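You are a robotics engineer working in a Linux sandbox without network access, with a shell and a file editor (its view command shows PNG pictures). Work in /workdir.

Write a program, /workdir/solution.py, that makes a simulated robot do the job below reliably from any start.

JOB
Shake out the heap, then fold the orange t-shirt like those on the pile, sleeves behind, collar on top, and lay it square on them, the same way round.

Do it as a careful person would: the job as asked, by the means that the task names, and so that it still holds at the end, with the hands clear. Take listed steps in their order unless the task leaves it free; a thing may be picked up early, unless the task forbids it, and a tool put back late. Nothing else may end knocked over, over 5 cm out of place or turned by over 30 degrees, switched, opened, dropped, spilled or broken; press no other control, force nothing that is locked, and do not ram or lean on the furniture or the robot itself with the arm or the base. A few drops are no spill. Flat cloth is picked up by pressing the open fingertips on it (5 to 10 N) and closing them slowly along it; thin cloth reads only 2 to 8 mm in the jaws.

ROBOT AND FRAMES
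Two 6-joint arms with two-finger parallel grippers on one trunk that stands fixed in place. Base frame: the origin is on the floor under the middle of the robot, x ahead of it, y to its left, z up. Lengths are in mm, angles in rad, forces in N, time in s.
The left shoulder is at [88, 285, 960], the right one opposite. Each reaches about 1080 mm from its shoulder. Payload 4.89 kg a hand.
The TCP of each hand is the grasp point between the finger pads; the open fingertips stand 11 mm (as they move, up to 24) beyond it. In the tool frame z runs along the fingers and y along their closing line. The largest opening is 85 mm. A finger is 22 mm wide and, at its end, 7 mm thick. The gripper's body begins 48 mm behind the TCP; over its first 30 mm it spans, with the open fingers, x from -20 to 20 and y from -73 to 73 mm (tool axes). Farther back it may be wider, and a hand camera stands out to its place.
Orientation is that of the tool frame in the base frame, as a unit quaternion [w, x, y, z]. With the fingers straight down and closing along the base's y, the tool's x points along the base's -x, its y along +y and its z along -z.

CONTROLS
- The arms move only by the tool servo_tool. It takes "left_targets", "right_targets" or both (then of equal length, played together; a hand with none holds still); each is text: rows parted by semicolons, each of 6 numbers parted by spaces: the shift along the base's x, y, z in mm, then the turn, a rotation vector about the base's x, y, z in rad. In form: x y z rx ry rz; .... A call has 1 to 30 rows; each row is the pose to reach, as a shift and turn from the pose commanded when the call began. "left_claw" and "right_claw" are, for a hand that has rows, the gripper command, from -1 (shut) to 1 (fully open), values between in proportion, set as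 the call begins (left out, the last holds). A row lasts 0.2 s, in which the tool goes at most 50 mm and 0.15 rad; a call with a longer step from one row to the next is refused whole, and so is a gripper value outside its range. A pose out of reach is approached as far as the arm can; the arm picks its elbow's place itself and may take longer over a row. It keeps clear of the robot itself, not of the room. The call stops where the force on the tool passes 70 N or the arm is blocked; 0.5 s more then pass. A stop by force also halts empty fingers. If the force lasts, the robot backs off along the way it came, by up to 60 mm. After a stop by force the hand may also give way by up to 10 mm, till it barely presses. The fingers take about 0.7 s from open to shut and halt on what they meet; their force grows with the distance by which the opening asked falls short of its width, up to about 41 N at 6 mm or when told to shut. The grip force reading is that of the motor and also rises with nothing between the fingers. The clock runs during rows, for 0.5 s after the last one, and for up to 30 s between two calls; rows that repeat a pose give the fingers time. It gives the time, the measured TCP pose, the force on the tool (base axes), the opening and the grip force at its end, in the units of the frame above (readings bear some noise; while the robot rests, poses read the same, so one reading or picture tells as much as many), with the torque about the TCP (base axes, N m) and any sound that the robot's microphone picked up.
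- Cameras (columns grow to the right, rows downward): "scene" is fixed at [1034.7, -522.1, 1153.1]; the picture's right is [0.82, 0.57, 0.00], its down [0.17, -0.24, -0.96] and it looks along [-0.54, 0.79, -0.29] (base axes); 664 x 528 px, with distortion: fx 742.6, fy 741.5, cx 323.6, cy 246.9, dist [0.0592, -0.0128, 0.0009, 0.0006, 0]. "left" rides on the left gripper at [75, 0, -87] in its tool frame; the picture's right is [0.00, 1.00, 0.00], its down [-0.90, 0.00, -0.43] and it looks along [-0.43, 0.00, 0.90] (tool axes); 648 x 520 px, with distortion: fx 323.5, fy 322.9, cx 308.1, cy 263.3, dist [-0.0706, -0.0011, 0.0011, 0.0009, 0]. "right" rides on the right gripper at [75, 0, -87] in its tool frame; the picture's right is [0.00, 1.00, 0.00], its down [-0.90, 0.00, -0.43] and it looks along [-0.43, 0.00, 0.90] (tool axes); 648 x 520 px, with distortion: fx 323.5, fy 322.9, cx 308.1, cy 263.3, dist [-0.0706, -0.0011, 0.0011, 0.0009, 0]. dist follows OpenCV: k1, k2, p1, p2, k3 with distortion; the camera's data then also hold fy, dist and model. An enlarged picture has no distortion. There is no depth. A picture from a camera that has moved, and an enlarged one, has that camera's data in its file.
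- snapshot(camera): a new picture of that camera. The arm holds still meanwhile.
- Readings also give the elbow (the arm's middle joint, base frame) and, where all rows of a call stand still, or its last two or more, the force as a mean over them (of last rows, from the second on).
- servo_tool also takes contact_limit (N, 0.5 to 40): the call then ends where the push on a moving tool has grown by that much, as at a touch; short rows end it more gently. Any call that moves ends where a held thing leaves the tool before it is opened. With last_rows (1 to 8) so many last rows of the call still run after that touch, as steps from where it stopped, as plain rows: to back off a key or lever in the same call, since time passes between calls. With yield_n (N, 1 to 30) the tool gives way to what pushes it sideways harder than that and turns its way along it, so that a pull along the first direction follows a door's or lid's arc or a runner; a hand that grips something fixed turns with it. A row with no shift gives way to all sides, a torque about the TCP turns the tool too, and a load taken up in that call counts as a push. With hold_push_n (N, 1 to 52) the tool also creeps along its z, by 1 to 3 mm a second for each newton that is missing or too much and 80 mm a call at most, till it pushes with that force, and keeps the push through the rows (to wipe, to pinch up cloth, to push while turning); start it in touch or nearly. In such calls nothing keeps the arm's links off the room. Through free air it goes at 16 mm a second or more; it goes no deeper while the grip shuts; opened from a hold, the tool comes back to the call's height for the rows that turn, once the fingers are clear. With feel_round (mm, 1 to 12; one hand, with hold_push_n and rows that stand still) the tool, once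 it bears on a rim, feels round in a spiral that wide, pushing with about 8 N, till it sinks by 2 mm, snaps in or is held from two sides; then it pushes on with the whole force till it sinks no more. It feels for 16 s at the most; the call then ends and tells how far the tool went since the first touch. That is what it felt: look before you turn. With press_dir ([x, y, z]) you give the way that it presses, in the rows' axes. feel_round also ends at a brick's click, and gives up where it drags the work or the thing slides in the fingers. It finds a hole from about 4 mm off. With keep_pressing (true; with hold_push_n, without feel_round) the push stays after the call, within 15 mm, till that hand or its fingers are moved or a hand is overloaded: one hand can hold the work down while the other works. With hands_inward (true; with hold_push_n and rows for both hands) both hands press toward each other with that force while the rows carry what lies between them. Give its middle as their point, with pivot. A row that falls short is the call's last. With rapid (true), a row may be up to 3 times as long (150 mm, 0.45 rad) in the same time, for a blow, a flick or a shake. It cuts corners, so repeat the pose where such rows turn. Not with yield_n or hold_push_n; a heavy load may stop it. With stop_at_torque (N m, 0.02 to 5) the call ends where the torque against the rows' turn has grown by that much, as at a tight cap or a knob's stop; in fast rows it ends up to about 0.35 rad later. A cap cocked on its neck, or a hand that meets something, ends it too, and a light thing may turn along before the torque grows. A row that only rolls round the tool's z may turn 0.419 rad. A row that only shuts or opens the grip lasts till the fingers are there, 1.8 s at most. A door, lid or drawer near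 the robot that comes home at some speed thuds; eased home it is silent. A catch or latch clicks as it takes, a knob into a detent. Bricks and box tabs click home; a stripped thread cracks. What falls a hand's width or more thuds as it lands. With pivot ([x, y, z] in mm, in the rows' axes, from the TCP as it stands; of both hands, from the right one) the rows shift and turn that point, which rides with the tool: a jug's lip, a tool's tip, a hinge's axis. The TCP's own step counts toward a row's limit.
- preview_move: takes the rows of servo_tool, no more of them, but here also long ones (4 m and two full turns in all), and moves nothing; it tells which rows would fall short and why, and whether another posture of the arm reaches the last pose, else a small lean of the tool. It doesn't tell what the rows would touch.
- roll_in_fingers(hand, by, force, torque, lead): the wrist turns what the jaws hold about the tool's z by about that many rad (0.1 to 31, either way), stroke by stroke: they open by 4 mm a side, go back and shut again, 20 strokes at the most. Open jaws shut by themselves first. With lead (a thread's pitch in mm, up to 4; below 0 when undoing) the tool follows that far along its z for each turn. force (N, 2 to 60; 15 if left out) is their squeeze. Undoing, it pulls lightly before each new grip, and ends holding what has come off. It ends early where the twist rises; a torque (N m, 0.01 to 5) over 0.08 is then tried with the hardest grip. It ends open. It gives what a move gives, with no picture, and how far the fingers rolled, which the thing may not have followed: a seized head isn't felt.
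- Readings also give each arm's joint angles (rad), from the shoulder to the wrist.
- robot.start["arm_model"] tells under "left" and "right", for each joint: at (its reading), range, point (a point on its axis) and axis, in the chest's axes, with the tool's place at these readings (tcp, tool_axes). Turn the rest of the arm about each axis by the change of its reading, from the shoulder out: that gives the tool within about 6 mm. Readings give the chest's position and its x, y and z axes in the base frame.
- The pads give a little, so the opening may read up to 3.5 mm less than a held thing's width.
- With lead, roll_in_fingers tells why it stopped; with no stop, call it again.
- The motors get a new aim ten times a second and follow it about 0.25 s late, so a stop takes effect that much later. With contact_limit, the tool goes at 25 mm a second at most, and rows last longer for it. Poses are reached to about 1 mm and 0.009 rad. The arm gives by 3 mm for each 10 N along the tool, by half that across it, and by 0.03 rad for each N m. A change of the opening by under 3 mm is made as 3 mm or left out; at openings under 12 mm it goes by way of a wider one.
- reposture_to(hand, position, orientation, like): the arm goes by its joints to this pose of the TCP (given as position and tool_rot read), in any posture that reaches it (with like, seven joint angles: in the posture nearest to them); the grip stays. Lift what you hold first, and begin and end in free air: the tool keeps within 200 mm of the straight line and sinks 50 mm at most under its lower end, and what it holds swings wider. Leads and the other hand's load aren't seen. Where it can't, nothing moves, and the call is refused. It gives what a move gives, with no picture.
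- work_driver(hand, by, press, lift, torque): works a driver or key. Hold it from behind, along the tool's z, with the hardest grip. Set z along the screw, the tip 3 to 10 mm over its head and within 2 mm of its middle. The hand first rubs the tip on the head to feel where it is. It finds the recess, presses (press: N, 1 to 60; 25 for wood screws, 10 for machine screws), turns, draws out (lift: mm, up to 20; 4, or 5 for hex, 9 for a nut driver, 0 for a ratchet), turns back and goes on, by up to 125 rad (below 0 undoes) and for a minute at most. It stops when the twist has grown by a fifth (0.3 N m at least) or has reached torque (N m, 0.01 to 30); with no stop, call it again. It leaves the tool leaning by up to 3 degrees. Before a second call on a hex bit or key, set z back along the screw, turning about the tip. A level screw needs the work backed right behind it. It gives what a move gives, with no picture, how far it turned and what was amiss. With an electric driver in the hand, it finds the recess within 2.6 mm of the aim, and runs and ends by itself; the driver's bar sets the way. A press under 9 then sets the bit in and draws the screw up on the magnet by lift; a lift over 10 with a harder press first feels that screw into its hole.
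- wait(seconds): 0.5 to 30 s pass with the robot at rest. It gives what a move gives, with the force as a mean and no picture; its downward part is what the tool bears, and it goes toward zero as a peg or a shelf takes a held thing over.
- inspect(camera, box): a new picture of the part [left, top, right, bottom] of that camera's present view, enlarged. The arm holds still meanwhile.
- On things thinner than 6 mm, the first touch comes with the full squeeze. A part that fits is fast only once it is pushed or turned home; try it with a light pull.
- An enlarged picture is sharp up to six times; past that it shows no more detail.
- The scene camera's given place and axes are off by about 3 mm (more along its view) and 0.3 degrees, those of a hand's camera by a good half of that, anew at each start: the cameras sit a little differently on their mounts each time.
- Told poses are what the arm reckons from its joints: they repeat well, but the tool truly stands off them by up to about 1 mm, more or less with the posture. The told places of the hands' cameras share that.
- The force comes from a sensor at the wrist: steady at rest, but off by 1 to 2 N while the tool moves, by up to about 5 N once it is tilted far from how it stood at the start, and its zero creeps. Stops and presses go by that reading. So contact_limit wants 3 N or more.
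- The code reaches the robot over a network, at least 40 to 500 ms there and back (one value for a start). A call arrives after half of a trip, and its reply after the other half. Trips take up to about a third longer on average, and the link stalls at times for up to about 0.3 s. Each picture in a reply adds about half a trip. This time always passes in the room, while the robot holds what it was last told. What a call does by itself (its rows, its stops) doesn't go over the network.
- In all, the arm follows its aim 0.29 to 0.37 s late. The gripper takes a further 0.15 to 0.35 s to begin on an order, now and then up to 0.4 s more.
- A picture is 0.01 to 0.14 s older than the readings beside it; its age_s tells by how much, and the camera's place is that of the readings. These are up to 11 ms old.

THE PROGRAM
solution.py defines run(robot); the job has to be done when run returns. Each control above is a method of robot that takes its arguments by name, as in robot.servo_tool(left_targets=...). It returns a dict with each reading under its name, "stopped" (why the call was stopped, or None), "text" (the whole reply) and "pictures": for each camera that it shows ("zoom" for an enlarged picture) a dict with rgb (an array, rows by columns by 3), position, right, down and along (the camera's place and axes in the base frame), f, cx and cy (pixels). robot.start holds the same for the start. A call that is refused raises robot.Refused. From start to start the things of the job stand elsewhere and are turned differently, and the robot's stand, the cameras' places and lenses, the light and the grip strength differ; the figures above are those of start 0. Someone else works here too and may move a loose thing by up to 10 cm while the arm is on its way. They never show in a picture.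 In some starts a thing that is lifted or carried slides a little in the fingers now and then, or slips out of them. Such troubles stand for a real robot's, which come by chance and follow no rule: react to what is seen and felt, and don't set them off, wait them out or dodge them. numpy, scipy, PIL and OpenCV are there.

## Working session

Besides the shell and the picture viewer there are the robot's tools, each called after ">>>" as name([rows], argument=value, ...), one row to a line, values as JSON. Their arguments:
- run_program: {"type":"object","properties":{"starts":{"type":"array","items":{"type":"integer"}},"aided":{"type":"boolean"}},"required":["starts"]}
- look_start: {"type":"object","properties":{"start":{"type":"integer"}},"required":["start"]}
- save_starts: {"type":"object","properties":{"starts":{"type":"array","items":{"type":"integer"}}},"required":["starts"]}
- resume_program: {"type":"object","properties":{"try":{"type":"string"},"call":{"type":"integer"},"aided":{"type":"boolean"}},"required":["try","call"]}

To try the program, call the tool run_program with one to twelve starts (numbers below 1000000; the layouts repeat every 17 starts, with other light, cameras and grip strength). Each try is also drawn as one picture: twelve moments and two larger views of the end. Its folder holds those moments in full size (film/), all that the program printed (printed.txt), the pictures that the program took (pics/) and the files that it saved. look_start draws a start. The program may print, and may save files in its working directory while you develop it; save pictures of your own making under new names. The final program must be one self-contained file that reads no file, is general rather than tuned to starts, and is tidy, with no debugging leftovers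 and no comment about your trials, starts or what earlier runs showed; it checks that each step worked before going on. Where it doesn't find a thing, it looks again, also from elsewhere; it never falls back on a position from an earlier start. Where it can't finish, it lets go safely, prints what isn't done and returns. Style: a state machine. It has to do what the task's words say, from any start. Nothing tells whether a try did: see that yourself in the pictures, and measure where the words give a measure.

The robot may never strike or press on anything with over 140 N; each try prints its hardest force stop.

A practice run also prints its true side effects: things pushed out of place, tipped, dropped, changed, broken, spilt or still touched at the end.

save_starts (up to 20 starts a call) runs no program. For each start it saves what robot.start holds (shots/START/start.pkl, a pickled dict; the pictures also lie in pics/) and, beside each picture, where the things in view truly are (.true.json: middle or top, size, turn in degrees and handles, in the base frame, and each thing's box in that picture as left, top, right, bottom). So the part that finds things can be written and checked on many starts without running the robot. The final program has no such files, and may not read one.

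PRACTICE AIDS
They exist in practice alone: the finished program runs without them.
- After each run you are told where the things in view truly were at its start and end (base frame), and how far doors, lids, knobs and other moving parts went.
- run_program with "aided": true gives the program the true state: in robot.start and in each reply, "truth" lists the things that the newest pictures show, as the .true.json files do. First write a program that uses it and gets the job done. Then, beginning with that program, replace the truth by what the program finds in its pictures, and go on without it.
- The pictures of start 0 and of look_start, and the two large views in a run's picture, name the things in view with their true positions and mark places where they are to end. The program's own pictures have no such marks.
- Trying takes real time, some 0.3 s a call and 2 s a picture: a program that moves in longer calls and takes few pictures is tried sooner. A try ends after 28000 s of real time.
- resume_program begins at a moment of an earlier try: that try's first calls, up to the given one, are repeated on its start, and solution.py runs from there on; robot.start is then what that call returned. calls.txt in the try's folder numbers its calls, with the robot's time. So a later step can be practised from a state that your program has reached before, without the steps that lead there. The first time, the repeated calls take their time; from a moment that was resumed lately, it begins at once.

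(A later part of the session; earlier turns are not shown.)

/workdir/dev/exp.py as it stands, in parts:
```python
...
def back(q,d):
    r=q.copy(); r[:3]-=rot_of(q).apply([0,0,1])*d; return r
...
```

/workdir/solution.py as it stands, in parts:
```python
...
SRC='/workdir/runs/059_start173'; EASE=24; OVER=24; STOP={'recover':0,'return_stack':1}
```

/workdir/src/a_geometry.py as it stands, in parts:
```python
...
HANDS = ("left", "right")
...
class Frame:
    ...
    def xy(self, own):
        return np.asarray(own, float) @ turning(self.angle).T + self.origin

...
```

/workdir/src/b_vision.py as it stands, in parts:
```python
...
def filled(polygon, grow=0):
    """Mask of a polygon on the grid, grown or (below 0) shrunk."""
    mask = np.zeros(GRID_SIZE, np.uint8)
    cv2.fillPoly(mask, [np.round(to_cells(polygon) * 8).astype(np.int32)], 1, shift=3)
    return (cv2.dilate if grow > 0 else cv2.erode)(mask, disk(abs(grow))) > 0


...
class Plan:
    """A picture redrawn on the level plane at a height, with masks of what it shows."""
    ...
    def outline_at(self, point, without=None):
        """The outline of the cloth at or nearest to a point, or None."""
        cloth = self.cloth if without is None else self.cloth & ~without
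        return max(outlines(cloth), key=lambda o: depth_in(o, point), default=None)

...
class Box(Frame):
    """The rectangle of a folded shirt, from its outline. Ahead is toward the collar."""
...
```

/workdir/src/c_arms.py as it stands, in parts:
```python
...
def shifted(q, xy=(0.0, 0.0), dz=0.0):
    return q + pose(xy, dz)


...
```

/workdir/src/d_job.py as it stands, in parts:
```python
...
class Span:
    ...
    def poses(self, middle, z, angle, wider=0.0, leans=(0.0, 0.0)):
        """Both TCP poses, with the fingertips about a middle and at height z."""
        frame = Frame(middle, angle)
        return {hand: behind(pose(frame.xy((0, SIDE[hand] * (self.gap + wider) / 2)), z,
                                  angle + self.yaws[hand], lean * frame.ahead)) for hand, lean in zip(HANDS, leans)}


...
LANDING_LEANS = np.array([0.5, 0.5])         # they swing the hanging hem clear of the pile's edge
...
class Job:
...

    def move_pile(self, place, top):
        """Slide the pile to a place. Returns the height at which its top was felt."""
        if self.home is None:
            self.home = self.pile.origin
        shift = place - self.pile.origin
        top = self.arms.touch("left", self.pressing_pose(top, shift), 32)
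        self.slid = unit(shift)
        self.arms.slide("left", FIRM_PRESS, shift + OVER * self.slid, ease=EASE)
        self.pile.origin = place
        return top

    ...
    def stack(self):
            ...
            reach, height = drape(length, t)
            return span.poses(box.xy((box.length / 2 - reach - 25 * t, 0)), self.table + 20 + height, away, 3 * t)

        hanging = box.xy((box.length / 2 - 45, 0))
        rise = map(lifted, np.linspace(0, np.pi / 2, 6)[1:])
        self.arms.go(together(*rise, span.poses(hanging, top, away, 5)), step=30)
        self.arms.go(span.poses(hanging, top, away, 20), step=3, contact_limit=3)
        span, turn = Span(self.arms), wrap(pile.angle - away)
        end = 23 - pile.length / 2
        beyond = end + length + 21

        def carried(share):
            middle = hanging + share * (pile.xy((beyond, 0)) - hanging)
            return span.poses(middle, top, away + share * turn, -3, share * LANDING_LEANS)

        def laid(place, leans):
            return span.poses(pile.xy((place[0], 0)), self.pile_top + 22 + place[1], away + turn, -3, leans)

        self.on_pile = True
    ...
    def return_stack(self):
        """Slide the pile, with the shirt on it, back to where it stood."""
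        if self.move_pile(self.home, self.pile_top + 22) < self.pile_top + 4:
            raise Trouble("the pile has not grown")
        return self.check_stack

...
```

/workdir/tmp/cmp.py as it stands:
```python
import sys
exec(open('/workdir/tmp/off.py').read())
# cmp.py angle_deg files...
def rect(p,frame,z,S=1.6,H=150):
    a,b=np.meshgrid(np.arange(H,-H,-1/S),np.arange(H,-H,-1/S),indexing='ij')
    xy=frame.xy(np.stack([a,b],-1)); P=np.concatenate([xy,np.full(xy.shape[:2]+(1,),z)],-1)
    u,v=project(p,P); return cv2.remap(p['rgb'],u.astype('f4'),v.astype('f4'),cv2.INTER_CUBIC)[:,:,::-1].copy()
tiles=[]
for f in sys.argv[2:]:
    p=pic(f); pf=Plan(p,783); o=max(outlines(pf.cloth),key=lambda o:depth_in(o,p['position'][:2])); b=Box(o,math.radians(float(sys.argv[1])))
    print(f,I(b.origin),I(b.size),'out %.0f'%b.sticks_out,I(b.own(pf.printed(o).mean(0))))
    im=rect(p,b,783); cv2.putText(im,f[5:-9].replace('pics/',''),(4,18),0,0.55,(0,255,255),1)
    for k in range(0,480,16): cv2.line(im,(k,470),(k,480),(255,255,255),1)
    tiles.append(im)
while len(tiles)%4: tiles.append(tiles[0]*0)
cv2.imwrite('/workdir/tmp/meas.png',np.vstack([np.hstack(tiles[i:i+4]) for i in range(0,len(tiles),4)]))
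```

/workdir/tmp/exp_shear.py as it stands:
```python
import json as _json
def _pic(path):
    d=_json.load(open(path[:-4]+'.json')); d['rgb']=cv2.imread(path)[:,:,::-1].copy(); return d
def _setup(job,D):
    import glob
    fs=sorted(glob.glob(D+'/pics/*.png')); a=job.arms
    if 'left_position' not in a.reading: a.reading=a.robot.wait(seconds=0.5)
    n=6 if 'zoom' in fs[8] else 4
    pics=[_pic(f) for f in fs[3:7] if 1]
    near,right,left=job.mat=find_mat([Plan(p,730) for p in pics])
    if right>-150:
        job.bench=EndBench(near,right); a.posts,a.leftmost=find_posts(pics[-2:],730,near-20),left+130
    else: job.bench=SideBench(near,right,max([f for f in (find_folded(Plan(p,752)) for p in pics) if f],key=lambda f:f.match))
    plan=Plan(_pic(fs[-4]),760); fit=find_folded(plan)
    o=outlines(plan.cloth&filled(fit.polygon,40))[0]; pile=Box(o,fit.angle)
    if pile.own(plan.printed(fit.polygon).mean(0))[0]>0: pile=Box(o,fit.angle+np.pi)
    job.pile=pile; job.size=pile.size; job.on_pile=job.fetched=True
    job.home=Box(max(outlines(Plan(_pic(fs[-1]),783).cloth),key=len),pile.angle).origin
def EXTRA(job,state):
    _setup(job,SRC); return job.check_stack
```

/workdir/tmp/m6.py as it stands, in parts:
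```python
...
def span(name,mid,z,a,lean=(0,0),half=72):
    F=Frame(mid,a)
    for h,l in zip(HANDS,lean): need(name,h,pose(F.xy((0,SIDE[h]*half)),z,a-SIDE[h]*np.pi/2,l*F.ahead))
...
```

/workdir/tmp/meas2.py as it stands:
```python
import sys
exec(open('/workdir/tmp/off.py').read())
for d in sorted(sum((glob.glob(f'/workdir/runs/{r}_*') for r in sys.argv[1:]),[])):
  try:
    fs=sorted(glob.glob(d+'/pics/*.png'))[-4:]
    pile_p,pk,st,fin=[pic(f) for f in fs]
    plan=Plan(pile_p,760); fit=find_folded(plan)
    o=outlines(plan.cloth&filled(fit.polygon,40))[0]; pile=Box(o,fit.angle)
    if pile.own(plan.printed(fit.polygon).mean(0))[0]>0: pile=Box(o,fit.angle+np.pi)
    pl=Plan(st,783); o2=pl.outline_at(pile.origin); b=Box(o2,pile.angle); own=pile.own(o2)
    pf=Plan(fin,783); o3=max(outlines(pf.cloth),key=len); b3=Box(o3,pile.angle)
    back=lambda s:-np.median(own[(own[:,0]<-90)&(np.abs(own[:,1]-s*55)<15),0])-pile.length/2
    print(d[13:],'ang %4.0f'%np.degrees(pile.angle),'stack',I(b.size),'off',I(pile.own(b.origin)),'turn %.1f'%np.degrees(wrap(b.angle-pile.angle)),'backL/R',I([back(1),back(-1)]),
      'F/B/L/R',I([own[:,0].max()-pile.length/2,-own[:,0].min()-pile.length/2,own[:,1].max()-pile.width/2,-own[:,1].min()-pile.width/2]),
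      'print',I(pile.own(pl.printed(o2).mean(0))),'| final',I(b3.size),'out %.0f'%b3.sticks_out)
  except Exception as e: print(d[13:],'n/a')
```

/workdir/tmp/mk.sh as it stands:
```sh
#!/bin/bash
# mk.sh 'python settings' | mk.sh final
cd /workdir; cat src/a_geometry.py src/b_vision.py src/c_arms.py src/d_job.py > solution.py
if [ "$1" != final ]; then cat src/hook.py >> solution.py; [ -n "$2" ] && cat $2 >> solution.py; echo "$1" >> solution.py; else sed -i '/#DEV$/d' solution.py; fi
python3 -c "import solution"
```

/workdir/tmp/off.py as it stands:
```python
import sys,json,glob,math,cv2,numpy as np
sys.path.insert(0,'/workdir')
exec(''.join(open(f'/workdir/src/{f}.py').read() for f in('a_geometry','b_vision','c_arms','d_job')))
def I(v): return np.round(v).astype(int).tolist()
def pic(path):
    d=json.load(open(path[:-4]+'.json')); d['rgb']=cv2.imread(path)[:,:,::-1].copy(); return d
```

View /workdir/tmp/meas.png

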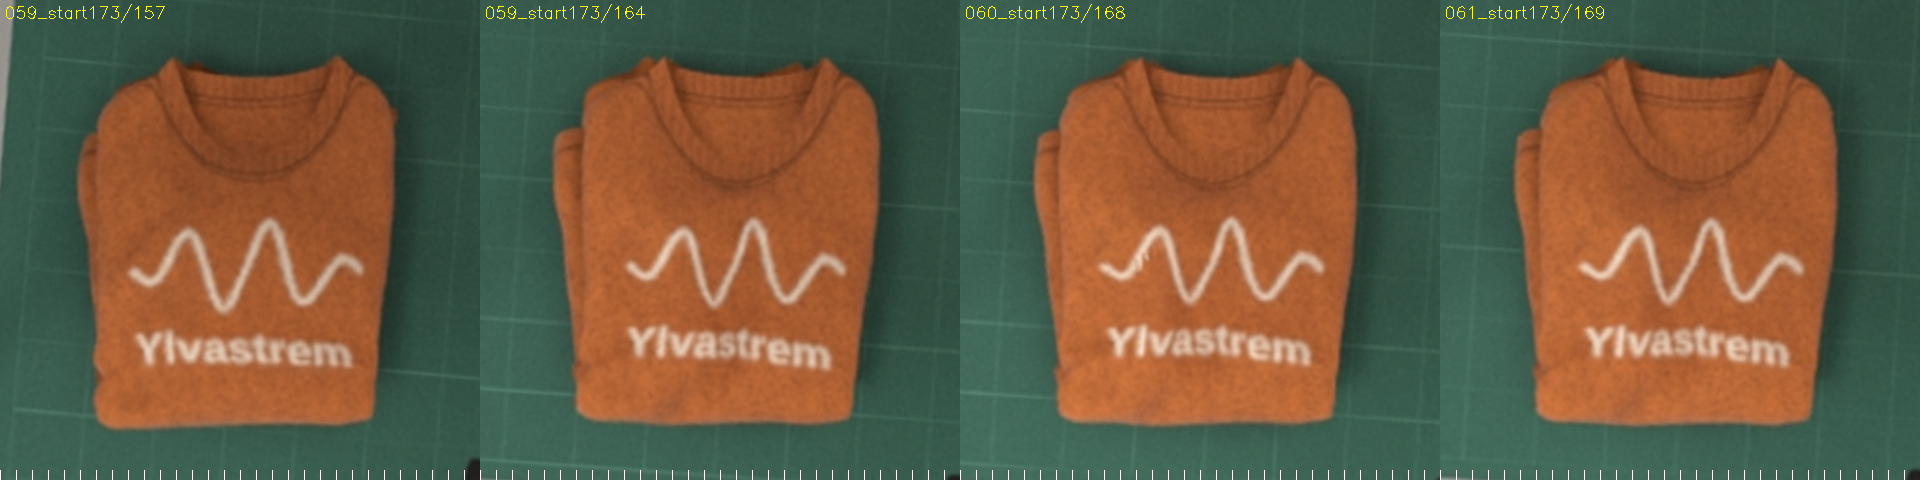

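```bash
cd /workdir; python3 - <<'EOF'
p='/workdir/src/d_job.py'; s=open(p).read()
old='''        end = 23 - pile.length / 2
'''
new='''        end = END - pile.length / 2
'''
assert old in s; s=s.replace(old,new)
old='''            return span.poses(pile.xy((place[0], 0)), self.pile_top + 22 + place[1], away + turn, -3, leans)
'''
new='''            poses = span.poses(pile.xy((place[0], 0)), self.pile_top + 22 + place[1], away + turn, -3, leans)
            # A hand that stands more upright leaves its corner of the fold farther back.
            ahead = dict(zip(HANDS, UPR * (LANDING_LEANS - leans)))
            return {hand: shifted(q, ahead[hand] * pile.ahead) for hand, q in poses.items()}
'''
assert old in s; s=s.replace(old,new); open(p,'w').write(s)
EOF
cat >> tmp/exp_shear.py <<'EOF'
def EXTRA_STACK(job,state):
    import glob
    _setup(job,SRC); job.on_pile=False
    p=_pic(sorted(glob.glob(SRC+'/pics/*.png'))[-3]); plan=Plan(p,745)
    job.where=job.bench.packet.origin
    job.shirt=Box(plan.outline_at(job.where,without=filled(job.pile.polygon,20)),job.bench.packet.angle+np.pi)
    job.table,job.pile_top=TOPS
    return job.take_up
EOF
grep -h "== take_up" runs/057_start1{22,39,56,42,59}/log.txt; grep -A32 "== take_up" runs/057_start122/log.txt | cut -c1-200; tmp/mk.sh "SRC='/workdir/runs/059_start173'; EXTRA=EXTRA_STACK; TOPS=(730.5,772); EASE=12; OVER=16; END=27; UPR=18; STOP={'recover':0,'return_stack':1}" tmp/exp_shear.py
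```

```text
== take_up (after call 148) table 729.4 top 770.2 {1: 93.08075611721988, -1: 89.4355961300859}
== take_up (after call 112) table 730.0 top 771.4 {1: 92.24600920543998, -1: 93.84407736418751}
== take_up (after call 111) table 729.5 top 770.0 {1: 90.99383368498935, -1: 98.35717807264255}
== take_up (after call 111) table 730.3 top 771.4 {1: 87.30136782890979, -1: 90.32053792420464}
== take_up (after call 111) table 730.3 top 771.0 {1: 90.82750477535826, -1: 91.92267653375077}
== take_up (after call 148) table 729.4 top 770.2 {1: 93.08075611721988, -1: 89.4355961300859}
149 r1866 t389  L[759, 262, 1050] y1.57 l0.27 F[-1, -1, -1] w84.9 R[516, -124, 950] y0.35 l0.00 F[0, 0, 0] w85.2
   text stops so far: 1, the hardest at 70 N
   truth {'centre': [770, 209, 742], 'top_z': 768, 'own_corners': [[674, 270, 734], [660, 226, 733], [770, 235, 743], [751, 186, 746]], 'lies_open': 0.26, 'neck': [672, 238, 732]}
   truth {'centre': [516, 307, 761], 'yaw': 0}
   truth {'centre': [524, 318, 740], 'yaw': -3}
   box [759, 214] [210, 175] a166.4 out3
151 r1874 t397  L[860, 261, 793] y-1.81 l0.11 F[-1, 0, -1] w49.5 R[826, 125, 792] y1.33 l0.11 F[1, 0, 0] w50.4
   text stops so far: 1, the hardest at 70 N
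152 r1881 t398  L[861, 262, 762] y-1.81 l0.10 F[0, 0, 0] w49.5 R[827, 126, 762] y1.33 l0.09 F[1, 0, 2] w50.4
   text stops so far: 1, the hardest at 70 N
153 r1900 t400  L[861, 261, 758] y-1.81 l0.10 F[-1, 0, 7] w50.1 R[827, 126, 760] y1.33 l0.09 F[-1, 0, 6] w50.7
   text stops so far: 1, the hardest at 70 N
154 r1976 t406  L[862, 261, 760] y-1.81 l0.10 F[-1, 0, 7] w6.9 R[828, 126, 763] y1.33 l0.10 F[-1, 0, 7] w7.2
   text stops so far: 1, the hardest at 70 N
== stack (after call 154) table 729.4 top 770.2 {1: 93.08075611721988, -1: 89.4355961300859}
155 r2016 t410  L[717, 298, 1028] y-1.81 l0.00 F[0, -1, -1] w6.9 R[683, 158, 1029] y1.33 l0.01 F[0, 1, -1] w6.9
   text stops so far: 1, the hardest at 70 N
156 r2031 t411 (left hand): the force on the tool changed by as much as was as L[719, 303, 1032] y-1.81 l0.01 F[-1, -3, -1] w6.9 R[682, 153, 1032] y1.33 l0.01 F[1, 3, -1] w6.9
   text stops so far: 1, the hardest at 70 N
157 r2091 t416  L[438, 421, 1030] y0.02 l0.51 F[2, 0, 1] w6.3 R[587, 420, 1029] y3.16 l0.57 F[-1, -2, -1] w6.9
   text stops so far: 1, the hardest at 70 N
158 r2136 t421  L[439, 217, 816] y0.01 l0.00 F[1, 1, 0] w6.3 R[591, 207, 813] y3.16 l0.51 F[-2, -1, 0] w6.9
   text stops so far: 1, the hardest at 70 N
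159 r2150 t422  L[439, 217, 816] y0.01 l0.01 F[0, 0, 0] w30.3 R[591, 207, 813] y3.16 l0.51 F[0, -1, 0] w29.7
   text stops so far: 1, the hardest at 70 N
160 r2161 t424  L[441, 178, 886] y0.01 l0.09 F[0, 0, -1] w30.3 R[591, 166, 883] y3.16 l0.51 F[0, -1, -1] w29.7
   text stops so far: 1, the hardest at 70 N
== check_stack (after call 160) table 729.4 top 770.2 {1: 93.08075611721988, -1: 89.4355961300859}
161 r2168 t430  L[514, 256, 1086] y-1.57 l0.27 F[0, 0, 0] w85.2 R[516, -124, 949] y0.35 l0.01 F[0, 1, 0] w85.2
   text stops so far: 1, the hardest at 70 N
   truth {'centre': [512, 289, 786], 'top_z': 805, 'own_corners': [[440, 374, 780], [562, 393, 782], [482, 319, 787], [524, 314, 788]], 'lies_open': 0.29, 'neck': [502, 403, 773]}
   truth {'centre': [516, 307, 761], 'yaw': 0}
```

>>> resume_program(try="059_start173", call=111)

```text
start 173: the program ran to its end; ended at 324 s after 22 calls; force stops 0; side effects: none; picture: runs/062_start173/film.png
truly, at the start (base frame, mm): orange t-shirt middle [828.0, 271.0, 762.0], its own corners (two of the hem, then the upper outer ends) [[822.0, 192.0, 731.0], [824.0, 265.0, 731.0], [933.0, 306.0, 731.0], [744.0, 228.0, 731.0]], the middle of its top edge [863.0, 351.0, 735.0], 21% lying open; folded orange t-shirt middle [552.0, 276.0, 761.0], turned 0.0 degrees; folded orange t-shirt middle [561.0, 286.0, 740.0], turned -2.0 degrees
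truly, at the end (base frame, mm): orange t-shirt middle [552.0, 259.0, 786.0], its own corners (two of the hem, then the upper outer ends) [[505.0, 350.0, 778.0], [606.0, 339.0, 775.0], [556.0, 278.0, 791.0], [517.0, 308.0, 788.0]], the middle of its top edge [564.0, 377.0, 773.0], 27% lying open; folded orange t-shirt middle [554.0, 278.0, 761.0], turned 0.0 degrees; folded orange t-shirt middle [565.0, 285.0, 740.0], turned -3.0 degrees
```

```bash
cd /workdir; cat runs/062_start173/log.txt | cut -c1-180; python3 tmp/cmp.py 92 runs/059_start173/pics/157_left.png runs/059_start173/pics/164_left.png $(ls runs/062_start173/pics/*left.png | tail -2)
```

```text
   fit m0.90 c0.98 o0 a90 [513, 418]
   box [513, 305] [218, 178] a90.3 out4
   box [553, 276] [225, 189] a94.2 out9
   box [763, 216] [210, 166] a160.5 out3
== take_up (after call 0) table 730.5 top 772.0 
1 r732 t268  L[768, 263, 1051] y1.58 l0.27 F[0, -1, 1] w84.7 R[515, -124, 950] y0.35 l0.00 F[0, -1, 0] w85.1
   box [763, 215] [209, 166] a160.4 out3
3 r736 t275  L[868, 254, 825] y-1.92 l0.20 F[0, -1, 1] w50.0 R[822, 121, 826] y1.23 l0.07 F[0, 0, 0] w50.3
4 r740 t277  L[869, 255, 764] y-1.91 l0.19 F[1, -1, 2] w50.0 R[822, 121, 763] y1.23 l0.06 F[0, 0, 1] w50.3
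5 r748 t278  L[869, 254, 762] y-1.91 l0.18 F[1, -1, 5] w50.0 R[822, 121, 760] y1.23 l0.06 F[0, 0, 4] w50.3
6 r766 t280  L[869, 254, 763] y-1.91 l0.18 F[1, -1, 7] w6.7 R[823, 121, 762] y1.23 l0.07 F[0, 0, 7] w6.7
== stack (after call 6) table 730.5 top 772.0 
7 r789 t284  L[731, 304, 1030] y-1.91 l0.00 F[0, -2, 0] w6.7 R[683, 166, 1029] y1.23 l0.00 F[0, 1, 0] w6.7
8 r797 t286 (left hand): the force on the tool changed by as much as was as L[733, 307, 1032] y-1.91 l0.00 F[-1, -4, 1] w6.7 R[683, 163, 1032] y1.22 l0.00 F[0, 3, 0] w6.7
9 r838 t291  L[439, 426, 1030] y-0.00 l0.50 F[1, 0, 0] w6.3 R[584, 423, 1028] y3.14 l0.59 F[-3, -1, 0] w6.3
10 r866 t295  L[438, 232, 818] y0.00 l0.00 F[2, 1, 2] w6.3 R[587, 212, 815] y3.14 l0.50 F[-4, 0, 1] w6.3
11 r875 t296  L[438, 232, 818] y0.00 l0.00 F[0, 0, 0] w30.3 R[588, 212, 815] y3.13 l0.50 F[-2, -1, 1] w30.3
12 r883 t298  L[439, 194, 888] y0.00 l0.08 F[0, 0, 0] w30.3 R[588, 172, 885] y3.13 l0.50 F[-2, 0, 0] w30.3
== check_stack (after call 12) table 730.5 top 772.0 
13 r886 t304  L[512, 256, 1088] y-1.57 l0.27 F[0, 0, 0] w85.1 R[516, -124, 950] y0.35 l0.00 F[0, 1, 0] w84.7
   box [512, 302] [226, 182] a92.4 out8
PRINT print at -40 -1
== return_stack (after call 14) table 730.5 top 772.0 
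15 r890 t308  L[514, 302, 837] y-0.00 l0.00 F[0, 0, 1] w85.1
16 r902 t311 (left hand): the force on the tool changed by as much as was as L[512, 303, 792] y0.01 l0.00 F[0, 0, 3] w85.1
17 r913 t312  L[513, 302, 788] y0.01 l0.01 F[-1, -2, 18] w85.8
18 r930 t314  L[559, 273, 786] y0.01 l0.01 F[7, -1, 17] w87.7
19 r937 t316 (left hand): the held thing left the tool; the commanded pose i L[555, 274, 848] y0.01 l0.00 F[0, 0, 0] w85.1
== check_stack (after call 19) table 730.5 top 772.0 
20 r940 t319  L[553, 227, 1088] y-1.57 l0.27 F[0, 0, 0] w85.1 R[516, -124, 950] y0.35 l0.00 F[0, 0, 1] w84.7
   box [554, 274] [224, 181] a90.4 out9
PRINT print at -40 -5
22 r943 t324  L[405, 586, 950] y0.35 l0.00 F[0, 0, 0] w85.1 R[516, -124, 951] y0.35 l0.00 F[0, 0, 0] w84.7
PRINT Done: the shirt lies folded on the pile.
runs/059_start173/pics/157_left.png [510, 293] [227, 183] out 9 [-42, -2]
runs/059_start173/pics/164_left.png [553, 276] [225, 189] out 9 [-42, -9]
runs/062_start173/pics/158_left.png [513, 302] [224, 181] out 9 [-40, -1]
runs/062_start173/pics/165_left.png [554, 274] [223, 181] out 8 [-40, -5]
```

View /workdir/tmp/meas.png

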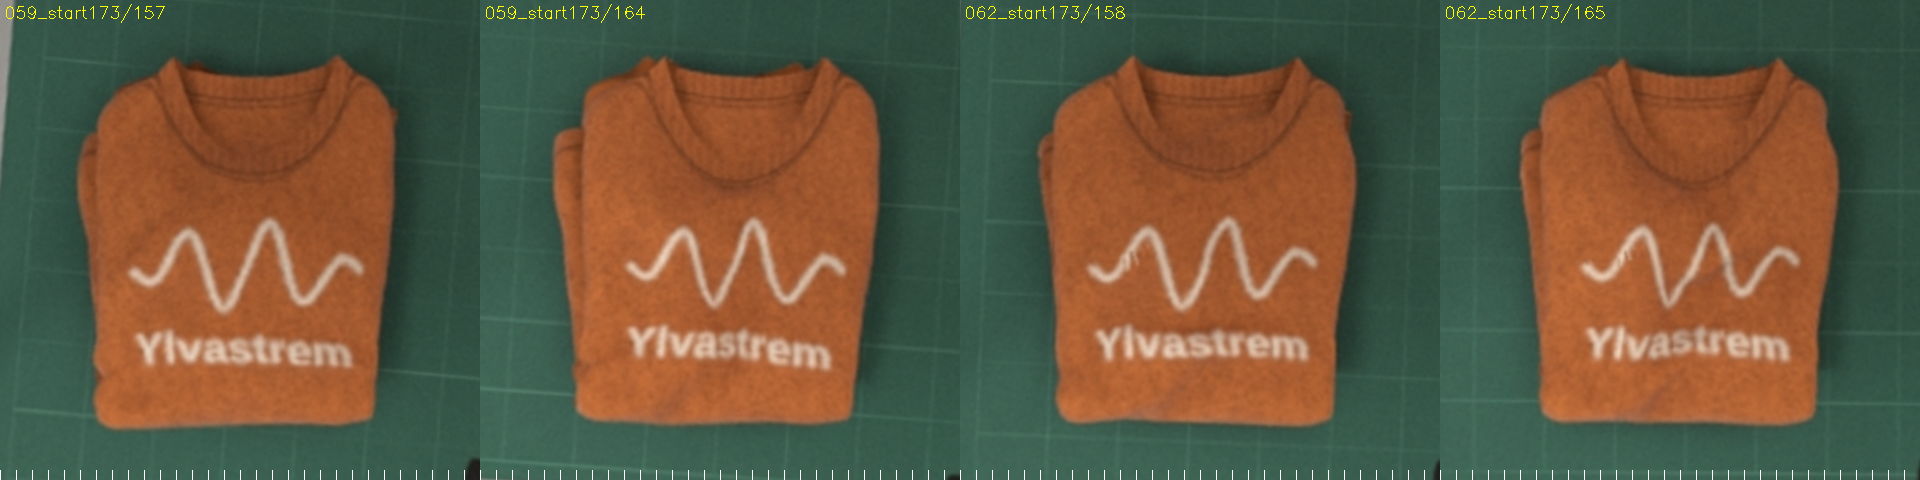

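```bash
cd /workdir; python3 - <<'EOF'
p='/workdir/src/d_job.py'; s=open(p).read()
def rep(a,b):
    global s
    assert s.count(a)==1,a; s=s.replace(a,b)
rep('end = END - pile.length / 2','end = 27 - pile.length / 2')
rep('UPR * (LANDING_LEANS - leans)','18 * (LANDING_LEANS - leans)')
rep('def move_pile(self, place, top):','def move_pile(self, place, top, ease=0.0):')
rep('shift + OVER * self.slid, ease=EASE)','shift + (10 + ease / 3) * self.slid, ease=ease)')
rep('''        """Slide the pile, with the shirt on it, back to where it stood."""
        if self.move_pile(self.home, self.pile_top + 22) <''','''        """Slide the stack back to where the pile stood. Easing back takes the shear out of the shirt's layers."""
        if self.move_pile(self.home, self.pile_top + 22, ease=12) <''')
open(p,'w').write(s)
EOF
tmp/mk.sh final; diff keep/final_059.py solution.py; awk 'length>120' solution.py | wc -l; python3 -m pyflakes solution.py 2>/dev/null
```

```text
602,603c602,603
<     def slide(self, hand, push, shift, turn=0.0):
<         """Press on what the fingers touch and take it along by a shift and a turn."""
---
>     def slide(self, hand, push, shift, turn=0.0, ease=0.0):
>         """Press on what the fingers touch, take it along by a shift and a turn, and ease back a little."""
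609c609,610
<         self.go({hand: self.at(hand) + pose(shift, 0, turn)}, step=20, **pressing)
---
>         end = self.at(hand) + pose(shift, 0, turn)
>         self.go({hand: [end, end, shifted(end, -ease * unit(shift))] if ease else end}, step=20, **pressing)
899c900
<     def move_pile(self, place, top):
---
>     def move_pile(self, place, top, ease=0.0):
906c907
<         self.arms.slide("left", FIRM_PRESS, shift + 10 * self.slid)
---
>         self.arms.slide("left", FIRM_PRESS, shift + (10 + ease / 3) * self.slid, ease=ease)
1228c1229
<         end = 23 - pile.length / 2
---
>         end = 27 - pile.length / 2
1236c1237,1240
<             return span.poses(pile.xy((place[0], 0)), self.pile_top + 22 + place[1], away + turn, -3, leans)
---
>             poses = span.poses(pile.xy((place[0], 0)), self.pile_top + 22 + place[1], away + turn, -3, leans)
>             # A hand that stands more upright leaves its corner of the fold farther back.
>             ahead = dict(zip(HANDS, 18 * (LANDING_LEANS - leans)))
>             return {hand: shifted(q, ahead[hand] * pile.ahead) for hand, q in poses.items()}
1267,1268c1271,1272
<         """Slide the pile, with the shirt on it, back to where it stood."""
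<         if self.move_pile(self.home, self.pile_top + 22) < self.pile_top + 4:
---
>         """Slide the stack back to where the pile stood. Easing back takes the shear out of the shirt's layers."""
>         if self.move_pile(self.home, self.pile_top + 22, ease=12) < self.pile_top + 4:
0
```

>>> run_program(starts=[190,193,130,131,132,133,134,135,136,137,207,210])

```text
start 190: the program ran to its end; ended at 321 s after 133 calls; force stops 0; side effects: none; picture: runs/063_start190/film.png
truly, at the start (base frame, mm): orange t-shirt middle [828.0, 271.0, 762.0], its own corners (two of the hem, then the upper outer ends) [[822.0, 192.0, 731.0], [824.0, 265.0, 731.0], [933.0, 306.0, 731.0], [744.0, 228.0, 731.0]], the middle of its top edge [863.0, 351.0, 735.0], 21% lying open; folded orange t-shirt middle [552.0, 276.0, 761.0], turned 0.0 degrees; folded orange t-shirt middle [561.0, 286.0, 740.0], turned -2.0 degrees
truly, at the end (base frame, mm): orange t-shirt middle [550.0, 258.0, 786.0], its own corners (two of the hem, then the upper outer ends) [[514.0, 340.0, 773.0], [594.0, 341.0, 775.0], [520.0, 301.0, 788.0], [520.0, 293.0, 785.0]], the middle of its top edge [557.0, 380.0, 773.0], 28% lying open; folded orange t-shirt middle [552.0, 269.0, 761.0], turned 2.0 degrees; folded orange t-shirt middle [559.0, 280.0, 740.0], turned -1.0 degrees
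Done: the shirt lies folded on the pile.

start 193: the program ran to its end; ended at 357 s after 133 calls; force stops 0; side effects: none; picture: runs/063_start193/film.png
truly, at the start (base frame, mm): orange t-shirt middle [834.0, 276.0, 762.0], its own corners (two of the hem, then the upper outer ends) [[848.0, 198.0, 731.0], [832.0, 269.0, 731.0], [927.0, 336.0, 731.0], [764.0, 213.0, 731.0]], the middle of its top edge [848.0, 362.0, 735.0], 21% lying open; folded orange t-shirt middle [527.0, 359.0, 761.0], turned 10.0 degrees; folded orange t-shirt middle [527.0, 373.0, 740.0], turned 7.0 degrees
truly, at the end (base frame, mm): orange t-shirt middle [530.0, 348.0, 785.0], its own corners (two of the hem, then the upper outer ends) [[454.0, 432.0, 780.0], [586.0, 456.0, 775.0], [486.0, 379.0, 793.0], [502.0, 365.0, 779.0]], the middle of its top edge [502.0, 463.0, 773.0], 28% lying open; folded orange t-shirt middle [531.0, 358.0, 761.0], turned 11.0 degrees; folded orange t-shirt middle [532.0, 363.0, 740.0], turned 8.0 degrees
Done: the shirt lies folded on the pile.

start 130: the program ran to its end; ended at 346 s after 141 calls; force stops 0; side effects: none; picture: runs/063_start130/film.png
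truly, at the start (base frame, mm): orange t-shirt middle [825.0, 198.0, 762.0], its own corners (two of the hem, then the upper outer ends) [[748.0, 178.0, 731.0], [818.0, 200.0, 731.0], [893.0, 111.0, 731.0], [756.0, 262.0, 731.0]], the middle of its top edge [912.0, 192.0, 735.0], 21% lying open; folded orange t-shirt middle [869.0, 441.0, 761.0], turned -65.0 degrees; folded orange t-shirt middle [881.0, 436.0, 740.0], turned -68.0 degrees
truly, at the end (base frame, mm): orange t-shirt middle [857.0, 437.0, 785.0], its own corners (two of the hem, then the upper outer ends) [[908.0, 505.0, 777.0], [945.0, 451.0, 776.0], [875.0, 464.0, 782.0], [909.0, 414.0, 785.0]], the middle of its top edge [970.0, 492.0, 773.0], 29% lying open; folded orange t-shirt middle [870.0, 436.0, 761.0], turned -65.0 degrees; folded orange t-shirt middle [883.0, 431.0, 740.0], turned -67.0 degrees
Done: the shirt lies folded on the pile.

start 131: the program ran to its end; ended at 341 s after 142 calls; force stops 0; side effects: none; picture: runs/063_start131/film.png
truly, at the start (base frame, mm): orange t-shirt middle [814.0, 114.0, 762.0], its own corners (two of the hem, then the upper outer ends) [[737.0, 131.0, 731.0], [809.0, 119.0, 731.0], [835.0, 6.0, 731.0], [782.0, 203.0, 731.0]], the middle of its top edge [889.0, 69.0, 735.0], 20% lying open; folded orange t-shirt middle [752.0, 379.0, 761.0], turned -98.0 degrees; folded orange t-shirt middle [761.0, 364.0, 740.0], turned -101.0 degrees
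truly, at the end (base frame, mm): orange t-shirt middle [744.0, 384.0, 786.0], its own corners (two of the hem, then the upper outer ends) [[848.0, 392.0, 777.0], [811.0, 330.0, 776.0], [742.0, 383.0, 789.0], [770.0, 344.0, 792.0]], the middle of its top edge [863.0, 366.0, 773.0], 28% lying open; folded orange t-shirt middle [757.0, 383.0, 761.0], turned -99.0 degrees; folded orange t-shirt middle [766.0, 368.0, 740.0], turned -101.0 degrees
Done: the shirt lies folded on the pile.

start 132: the program ran to its end; ended at 361 s after 161 calls; force stops 0; side effects: none; picture: runs/063_start132/film.png
truly, at the start (base frame, mm): orange t-shirt middle [850.0, 177.0, 762.0], its own corners (two of the hem, then the upper outer ends) [[771.0, 171.0, 731.0], [843.0, 181.0, 731.0], [902.0, 80.0, 731.0], [793.0, 253.0, 731.0]], the middle of its top edge [934.0, 157.0, 735.0], 20% lying open
truly, at the end (base frame, mm): orange t-shirt middle [899.0, 461.0, 784.0], its own corners (two of the hem, then the upper outer ends) [[974.0, 538.0, 777.0], [999.0, 422.0, 782.0], [917.0, 496.0, 782.0], [927.0, 430.0, 780.0]], the middle of its top edge [1020.0, 471.0, 773.0], 29% lying open; folded orange t-shirt middle [908.0, 464.0, 761.0], turned -82.0 degrees; folded orange t-shirt middle [922.0, 463.0, 740.0], turned -84.0 degrees
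draw_out: the fingers closed on nothing
draw_out: the shirt slipped out of the fingers
Done: the shirt lies folded on the pile.

start 133: the program ran to its end; ended at 362 s after 141 calls; force stops 0; side effects: none; picture: runs/063_start133/film.png
truly, at the start (base frame, mm): orange t-shirt middle [845.0, 297.0, 762.0], its own corners (two of the hem, then the upper outer ends) [[766.0, 304.0, 731.0], [839.0, 301.0, 731.0], [880.0, 192.0, 731.0], [802.0, 381.0, 731.0]], the middle of its top edge [925.0, 262.0, 735.0], 21% lying open; folded orange t-shirt middle [784.0, 580.0, 761.0], turned -85.0 degrees; folded orange t-shirt middle [798.0, 576.0, 740.0], turned -88.0 degrees
truly, at the end (base frame, mm): orange t-shirt middle [768.0, 586.0, 785.0], its own corners (two of the hem, then the upper outer ends) [[845.0, 633.0, 774.0], [847.0, 531.0, 776.0], [777.0, 610.0, 788.0], [800.0, 552.0, 780.0]], the middle of its top edge [897.0, 581.0, 773.0], 29% lying open; folded orange t-shirt middle [786.0, 581.0, 761.0], turned -87.0 degrees; folded orange t-shirt middle [799.0, 575.0, 740.0], turned -89.0 degrees
Done: the shirt lies folded on the pile.

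start 134: the program ran to its end; ended at 440 s after 177 calls; force stops 0; side effects: none; picture: runs/063_start134/film.png
truly, at the start (base frame, mm): orange t-shirt middle [824.0, 155.0, 762.0], its own corners (two of the hem, then the upper outer ends) [[748.0, 133.0, 731.0], [817.0, 157.0, 731.0], [894.0, 69.0, 731.0], [753.0, 218.0, 731.0]], the middle of its top edge [911.0, 151.0, 735.0], 20% lying open
truly, at the end (base frame, mm): orange t-shirt middle [841.0, 519.0, 784.0], its own corners (two of the hem, then the upper outer ends) [[907.0, 578.0, 779.0], [951.0, 502.0, 776.0], [856.0, 560.0, 783.0], [891.0, 502.0, 779.0]], the middle of its top edge [951.0, 533.0, 773.0], 28% lying open; folded orange t-shirt middle [857.0, 519.0, 761.0], turned -76.0 degrees; folded orange t-shirt middle [870.0, 521.0, 740.0], turned -78.0 degrees
Done: the shirt lies folded on the pile.

start 135: the program ran to its end; ended at 502 s after 186 calls; force stops 0; side effects: none; picture: runs/063_start135/film.png
truly, at the start (base frame, mm): orange t-shirt middle [765.0, 200.0, 762.0], its own corners (two of the hem, then the upper outer ends) [[690.0, 228.0, 731.0], [760.0, 206.0, 731.0], [770.0, 90.0, 731.0], [746.0, 293.0, 731.0]], the middle of its top edge [832.0, 145.0, 735.0], 20% lying open; folded orange t-shirt middle [772.0, 463.0, 761.0], turned -72.0 degrees; folded orange t-shirt middle [785.0, 463.0, 740.0], turned -74.0 degrees
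truly, at the end (base frame, mm): orange t-shirt middle [763.0, 466.0, 785.0], its own corners (two of the hem, then the upper outer ends) [[825.0, 542.0, 782.0], [872.0, 448.0, 781.0], [758.0, 490.0, 789.0], [820.0, 441.0, 784.0]], the middle of its top edge [878.0, 493.0, 773.0], 28% lying open; folded orange t-shirt middle [776.0, 465.0, 761.0], turned -71.0 degrees; folded orange t-shirt middle [789.0, 464.0, 740.0], turned -74.0 degrees
Done: the shirt lies folded on the pile.

start 136: the program ran to its end; ended at 344 s after 141 calls; force stops 0; side effects: none; picture: runs/063_start136/film.png
truly, at the start (base frame, mm): orange t-shirt middle [836.0, 146.0, 762.0], its own corners (two of the hem, then the upper outer ends) [[758.0, 130.0, 731.0], [829.0, 148.0, 731.0], [898.0, 55.0, 731.0], [771.0, 214.0, 731.0]], the middle of its top edge [922.0, 134.0, 735.0], 20% lying open; folded orange t-shirt middle [872.0, 374.0, 761.0], turned -88.0 degrees; folded orange t-shirt middle [883.0, 368.0, 740.0], turned -91.0 degrees
truly, at the end (base frame, mm): orange t-shirt middle [858.0, 377.0, 784.0], its own corners (two of the hem, then the upper outer ends) [[944.0, 413.0, 774.0], [954.0, 344.0, 778.0], [892.0, 410.0, 791.0], [884.0, 329.0, 781.0]], the middle of its top edge [979.0, 375.0, 773.0], 28% lying open; folded orange t-shirt middle [873.0, 374.0, 761.0], turned -89.0 degrees; folded orange t-shirt middle [884.0, 367.0, 740.0], turned -91.0 degrees
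Done: the shirt lies folded on the pile.

start 137: the program ran to its end; ended at 1009 s after 376 calls; force stops 0; side effects: none; picture: runs/063_start137/film.png
truly, at the start (base frame, mm): orange t-shirt middle [843.0, 281.0, 762.0], its own corners (two of the hem, then the upper outer ends) [[769.0, 310.0, 731.0], [838.0, 287.0, 731.0], [847.0, 171.0, 731.0], [825.0, 374.0, 731.0]], the middle of its top edge [909.0, 225.0, 735.0], 20% lying open; folded orange t-shirt middle [843.0, 563.0, 761.0], turned -90.0 degrees; folded orange t-shirt middle [853.0, 554.0, 740.0], turned -92.0 degrees
truly, at the end (base frame, mm): orange t-shirt middle [832.0, 574.0, 785.0], its own corners (two of the hem, then the upper outer ends) [[912.0, 619.0, 776.0], [919.0, 515.0, 778.0], [877.0, 624.0, 790.0], [861.0, 553.0, 777.0]], the middle of its top edge [952.0, 565.0, 773.0], 29% lying open; folded orange t-shirt middle [853.0, 574.0, 740.0], turned -92.0 degrees
check_stack: the shirt does not lie neatly on the pile
Done: the shirt lies folded on the pile.

start 207: the program ran to its end; ended at 318 s after 133 calls; force stops 0; side effects: none; picture: runs/063_start207/film.png
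truly, at the start (base frame, mm): orange t-shirt middle [828.0, 271.0, 762.0], its own corners (two of the hem, then the upper outer ends) [[822.0, 192.0, 731.0], [824.0, 265.0, 731.0], [933.0, 306.0, 731.0], [744.0, 228.0, 731.0]], the middle of its top edge [863.0, 351.0, 735.0], 21% lying open; folded orange t-shirt middle [552.0, 276.0, 761.0], turned 0.0 degrees; folded orange t-shirt middle [561.0, 286.0, 740.0], turned -2.0 degrees
truly, at the end (base frame, mm): orange t-shirt middle [554.0, 261.0, 784.0], its own corners (two of the hem, then the upper outer ends) [[511.0, 355.0, 779.0], [620.0, 340.0, 776.0], [525.0, 304.0, 786.0], [532.0, 302.0, 780.0]], the middle of its top edge [559.0, 382.0, 773.0], 29% lying open; folded orange t-shirt middle [554.0, 275.0, 761.0], turned 0.0 degrees; folded orange t-shirt middle [562.0, 285.0, 740.0], turned -3.0 degrees
Done: the shirt lies folded on the pile.

start 210: the program ran to its end; ended at 345 s after 132 calls; force stops 0; side effects: none; picture: runs/063_start210/film.png
truly, at the start (base frame, mm): orange t-shirt middle [834.0, 276.0, 762.0], its own corners (two of the hem, then the upper outer ends) [[848.0, 198.0, 731.0], [832.0, 269.0, 731.0], [927.0, 336.0, 731.0], [764.0, 213.0, 731.0]], the middle of its top edge [848.0, 362.0, 735.0], 21% lying open; folded orange t-shirt middle [527.0, 359.0, 761.0], turned 10.0 degrees; folded orange t-shirt middle [527.0, 373.0, 740.0], turned 7.0 degrees
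truly, at the end (base frame, mm): orange t-shirt middle [528.0, 347.0, 785.0], its own corners (two of the hem, then the upper outer ends) [[452.0, 419.0, 777.0], [590.0, 432.0, 780.0], [494.0, 389.0, 790.0], [486.0, 370.0, 783.0]], the middle of its top edge [511.0, 470.0, 773.0], 30% lying open; folded orange t-shirt middle [526.0, 359.0, 761.0], turned 9.0 degrees; folded orange t-shirt middle [526.0, 372.0, 740.0], turned 7.0 degrees
Done: the shirt lies folded on the pile.
```

```bash
cd /workdir; mkdir -p keep/src_063; cp src/*.py keep/src_063/; cp solution.py keep/final_063.py; python3 tmp/meas2.py 063; python3 tmp/meas059b.py 063; cp tmp/meas.png tmp/final063.png; python3 tmp/meas059.py 063 >/dev/null; ls runs/063_start137/pics/*.png | xargs -n1 basename | tr '\n' ' '
```

```text
/063_start130 ang   26 stack [235, 185] off [4, 6] turn 1.6 backL/R [4, 1] F/B/L/R [10, 6, 14, 2] print [-35, 7] | final [236, 185] out 4
/063_start131 ang   -8 stack [227, 180] off [-1, 1] turn 0.3 backL/R [2, 6] F/B/L/R [4, 8, 6, 7] print [-35, 4] | final [230, 179] out 5
/063_start132 ang    9 stack [230, 193] off [4, -2] turn 0.1 backL/R [1, 0] F/B/L/R [9, 2, 9, 16] print [-39, -3] | final [232, 191] out 5
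/063_start133 ang    5 stack [239, 185] off [2, 3] turn -1.8 backL/R [6, 6] F/B/L/R [13, 8, 10, 7] print [-37, -1] | final [239, 182] out 8
/063_start134 ang   15 stack [224, 194] off [-7, 0] turn -1.3 backL/R [8, 6] F/B/L/R [-4, 9, 15, 13] print [-45, -1] | final [225, 191] out 8
/063_start135 ang   19 stack [226, 186] off [0, 3] turn -1.2 backL/R [3, -1] F/B/L/R [4, 4, 11, 7] print [-39, 9] | final [228, 183] out 4
/063_start136 ang    2 stack [225, 184] off [-1, -1] turn -1.9 backL/R [3, 5] F/B/L/R [2, 5, 6, 9] print [-41, 2] | final [229, 184] out 4
/063_start137 ang    1 stack [234, 187] off [5, -6] turn 0.7 backL/R [1, 2] F/B/L/R [10, 3, 7, 13] print [-31, -15] | final [236, 186] out 8
/063_start190 ang   90 stack [240, 187] off [1, 0] turn -0.7 backL/R [8, 2] F/B/L/R [10, 8, 8, 8] print [-38, 1] | final [238, 186] out 7
/063_start193 ang   99 stack [229, 188] off [-2, 3] turn 2.1 backL/R [8, 4] F/B/L/R [5, 10, 16, 6] print [-42, 6] | final [230, 186] out 7
/063_start207 ang   90 stack [234, 187] off [0, -2] turn -1.1 backL/R [6, 8] F/B/L/R [6, 8, 8, 12] print [-42, 1] | final [233, 186] out 5
/063_start210 ang  100 stack [233, 194] off [1, -3] turn 1.6 backL/R [5, 3] F/B/L/R [9, 7, 12, 16] print [-32, 2] | final [235, 195] out 7
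130 [236, 185] out 4 print [-39, 0]
131 [230, 179] out 5 print [-36, 3]
132 [232, 191] out 5 print [-43, 0]
133 [239, 182] out 8 print [-37, -6]
134 [225, 191] out 8 print [-38, -2]
135 [228, 183] out 4 print [-39, 6]
136 [229, 184] out 4 print [-39, 3]
137 [236, 186] out 8 print [-35, -9]
190 [238, 186] out 7 print [-37, -1]
193 [230, 186] out 7 print [-39, 1]
207 [233, 186] out 5 print [-40, 3]
210 [235, 195] out 7 print [-34, 5]
000_left.png 000_right.png 000_scene.png 002_left.png 003_right.png 006_left.png 011_left.png 018_left.png 032_zoom.png 049_zoom.png 063_zoom.png 079_zoom.png 094_zoom.png 097_zoom.png 108_zoom.png 118_zoom.png 125_left.png 126_right.png 132_right.png 141_right.png 144_left.png 153_left.png 155_right.png 168_left.png 172_left.png 182_left.png 184_left.png 193_left.png 195_right.png 207_zoom.png 220_zoom.png 231_zoom.png 244_zoom.png 255_zoom.png 268_zoom.png 279_zoom.png 292_zoom.png 303_zoom.png 316_zoom.png 318_left.png 328_zoom.png 342_zoom.png 355_zoom.png 357_zoom.png 367_zoom.png 376_zoom.png 383_left.png 384_right.png 389_right.png 397_right.png 400_left.png 408_left.png 410_right.png 422_left.png 429_left.png 
```

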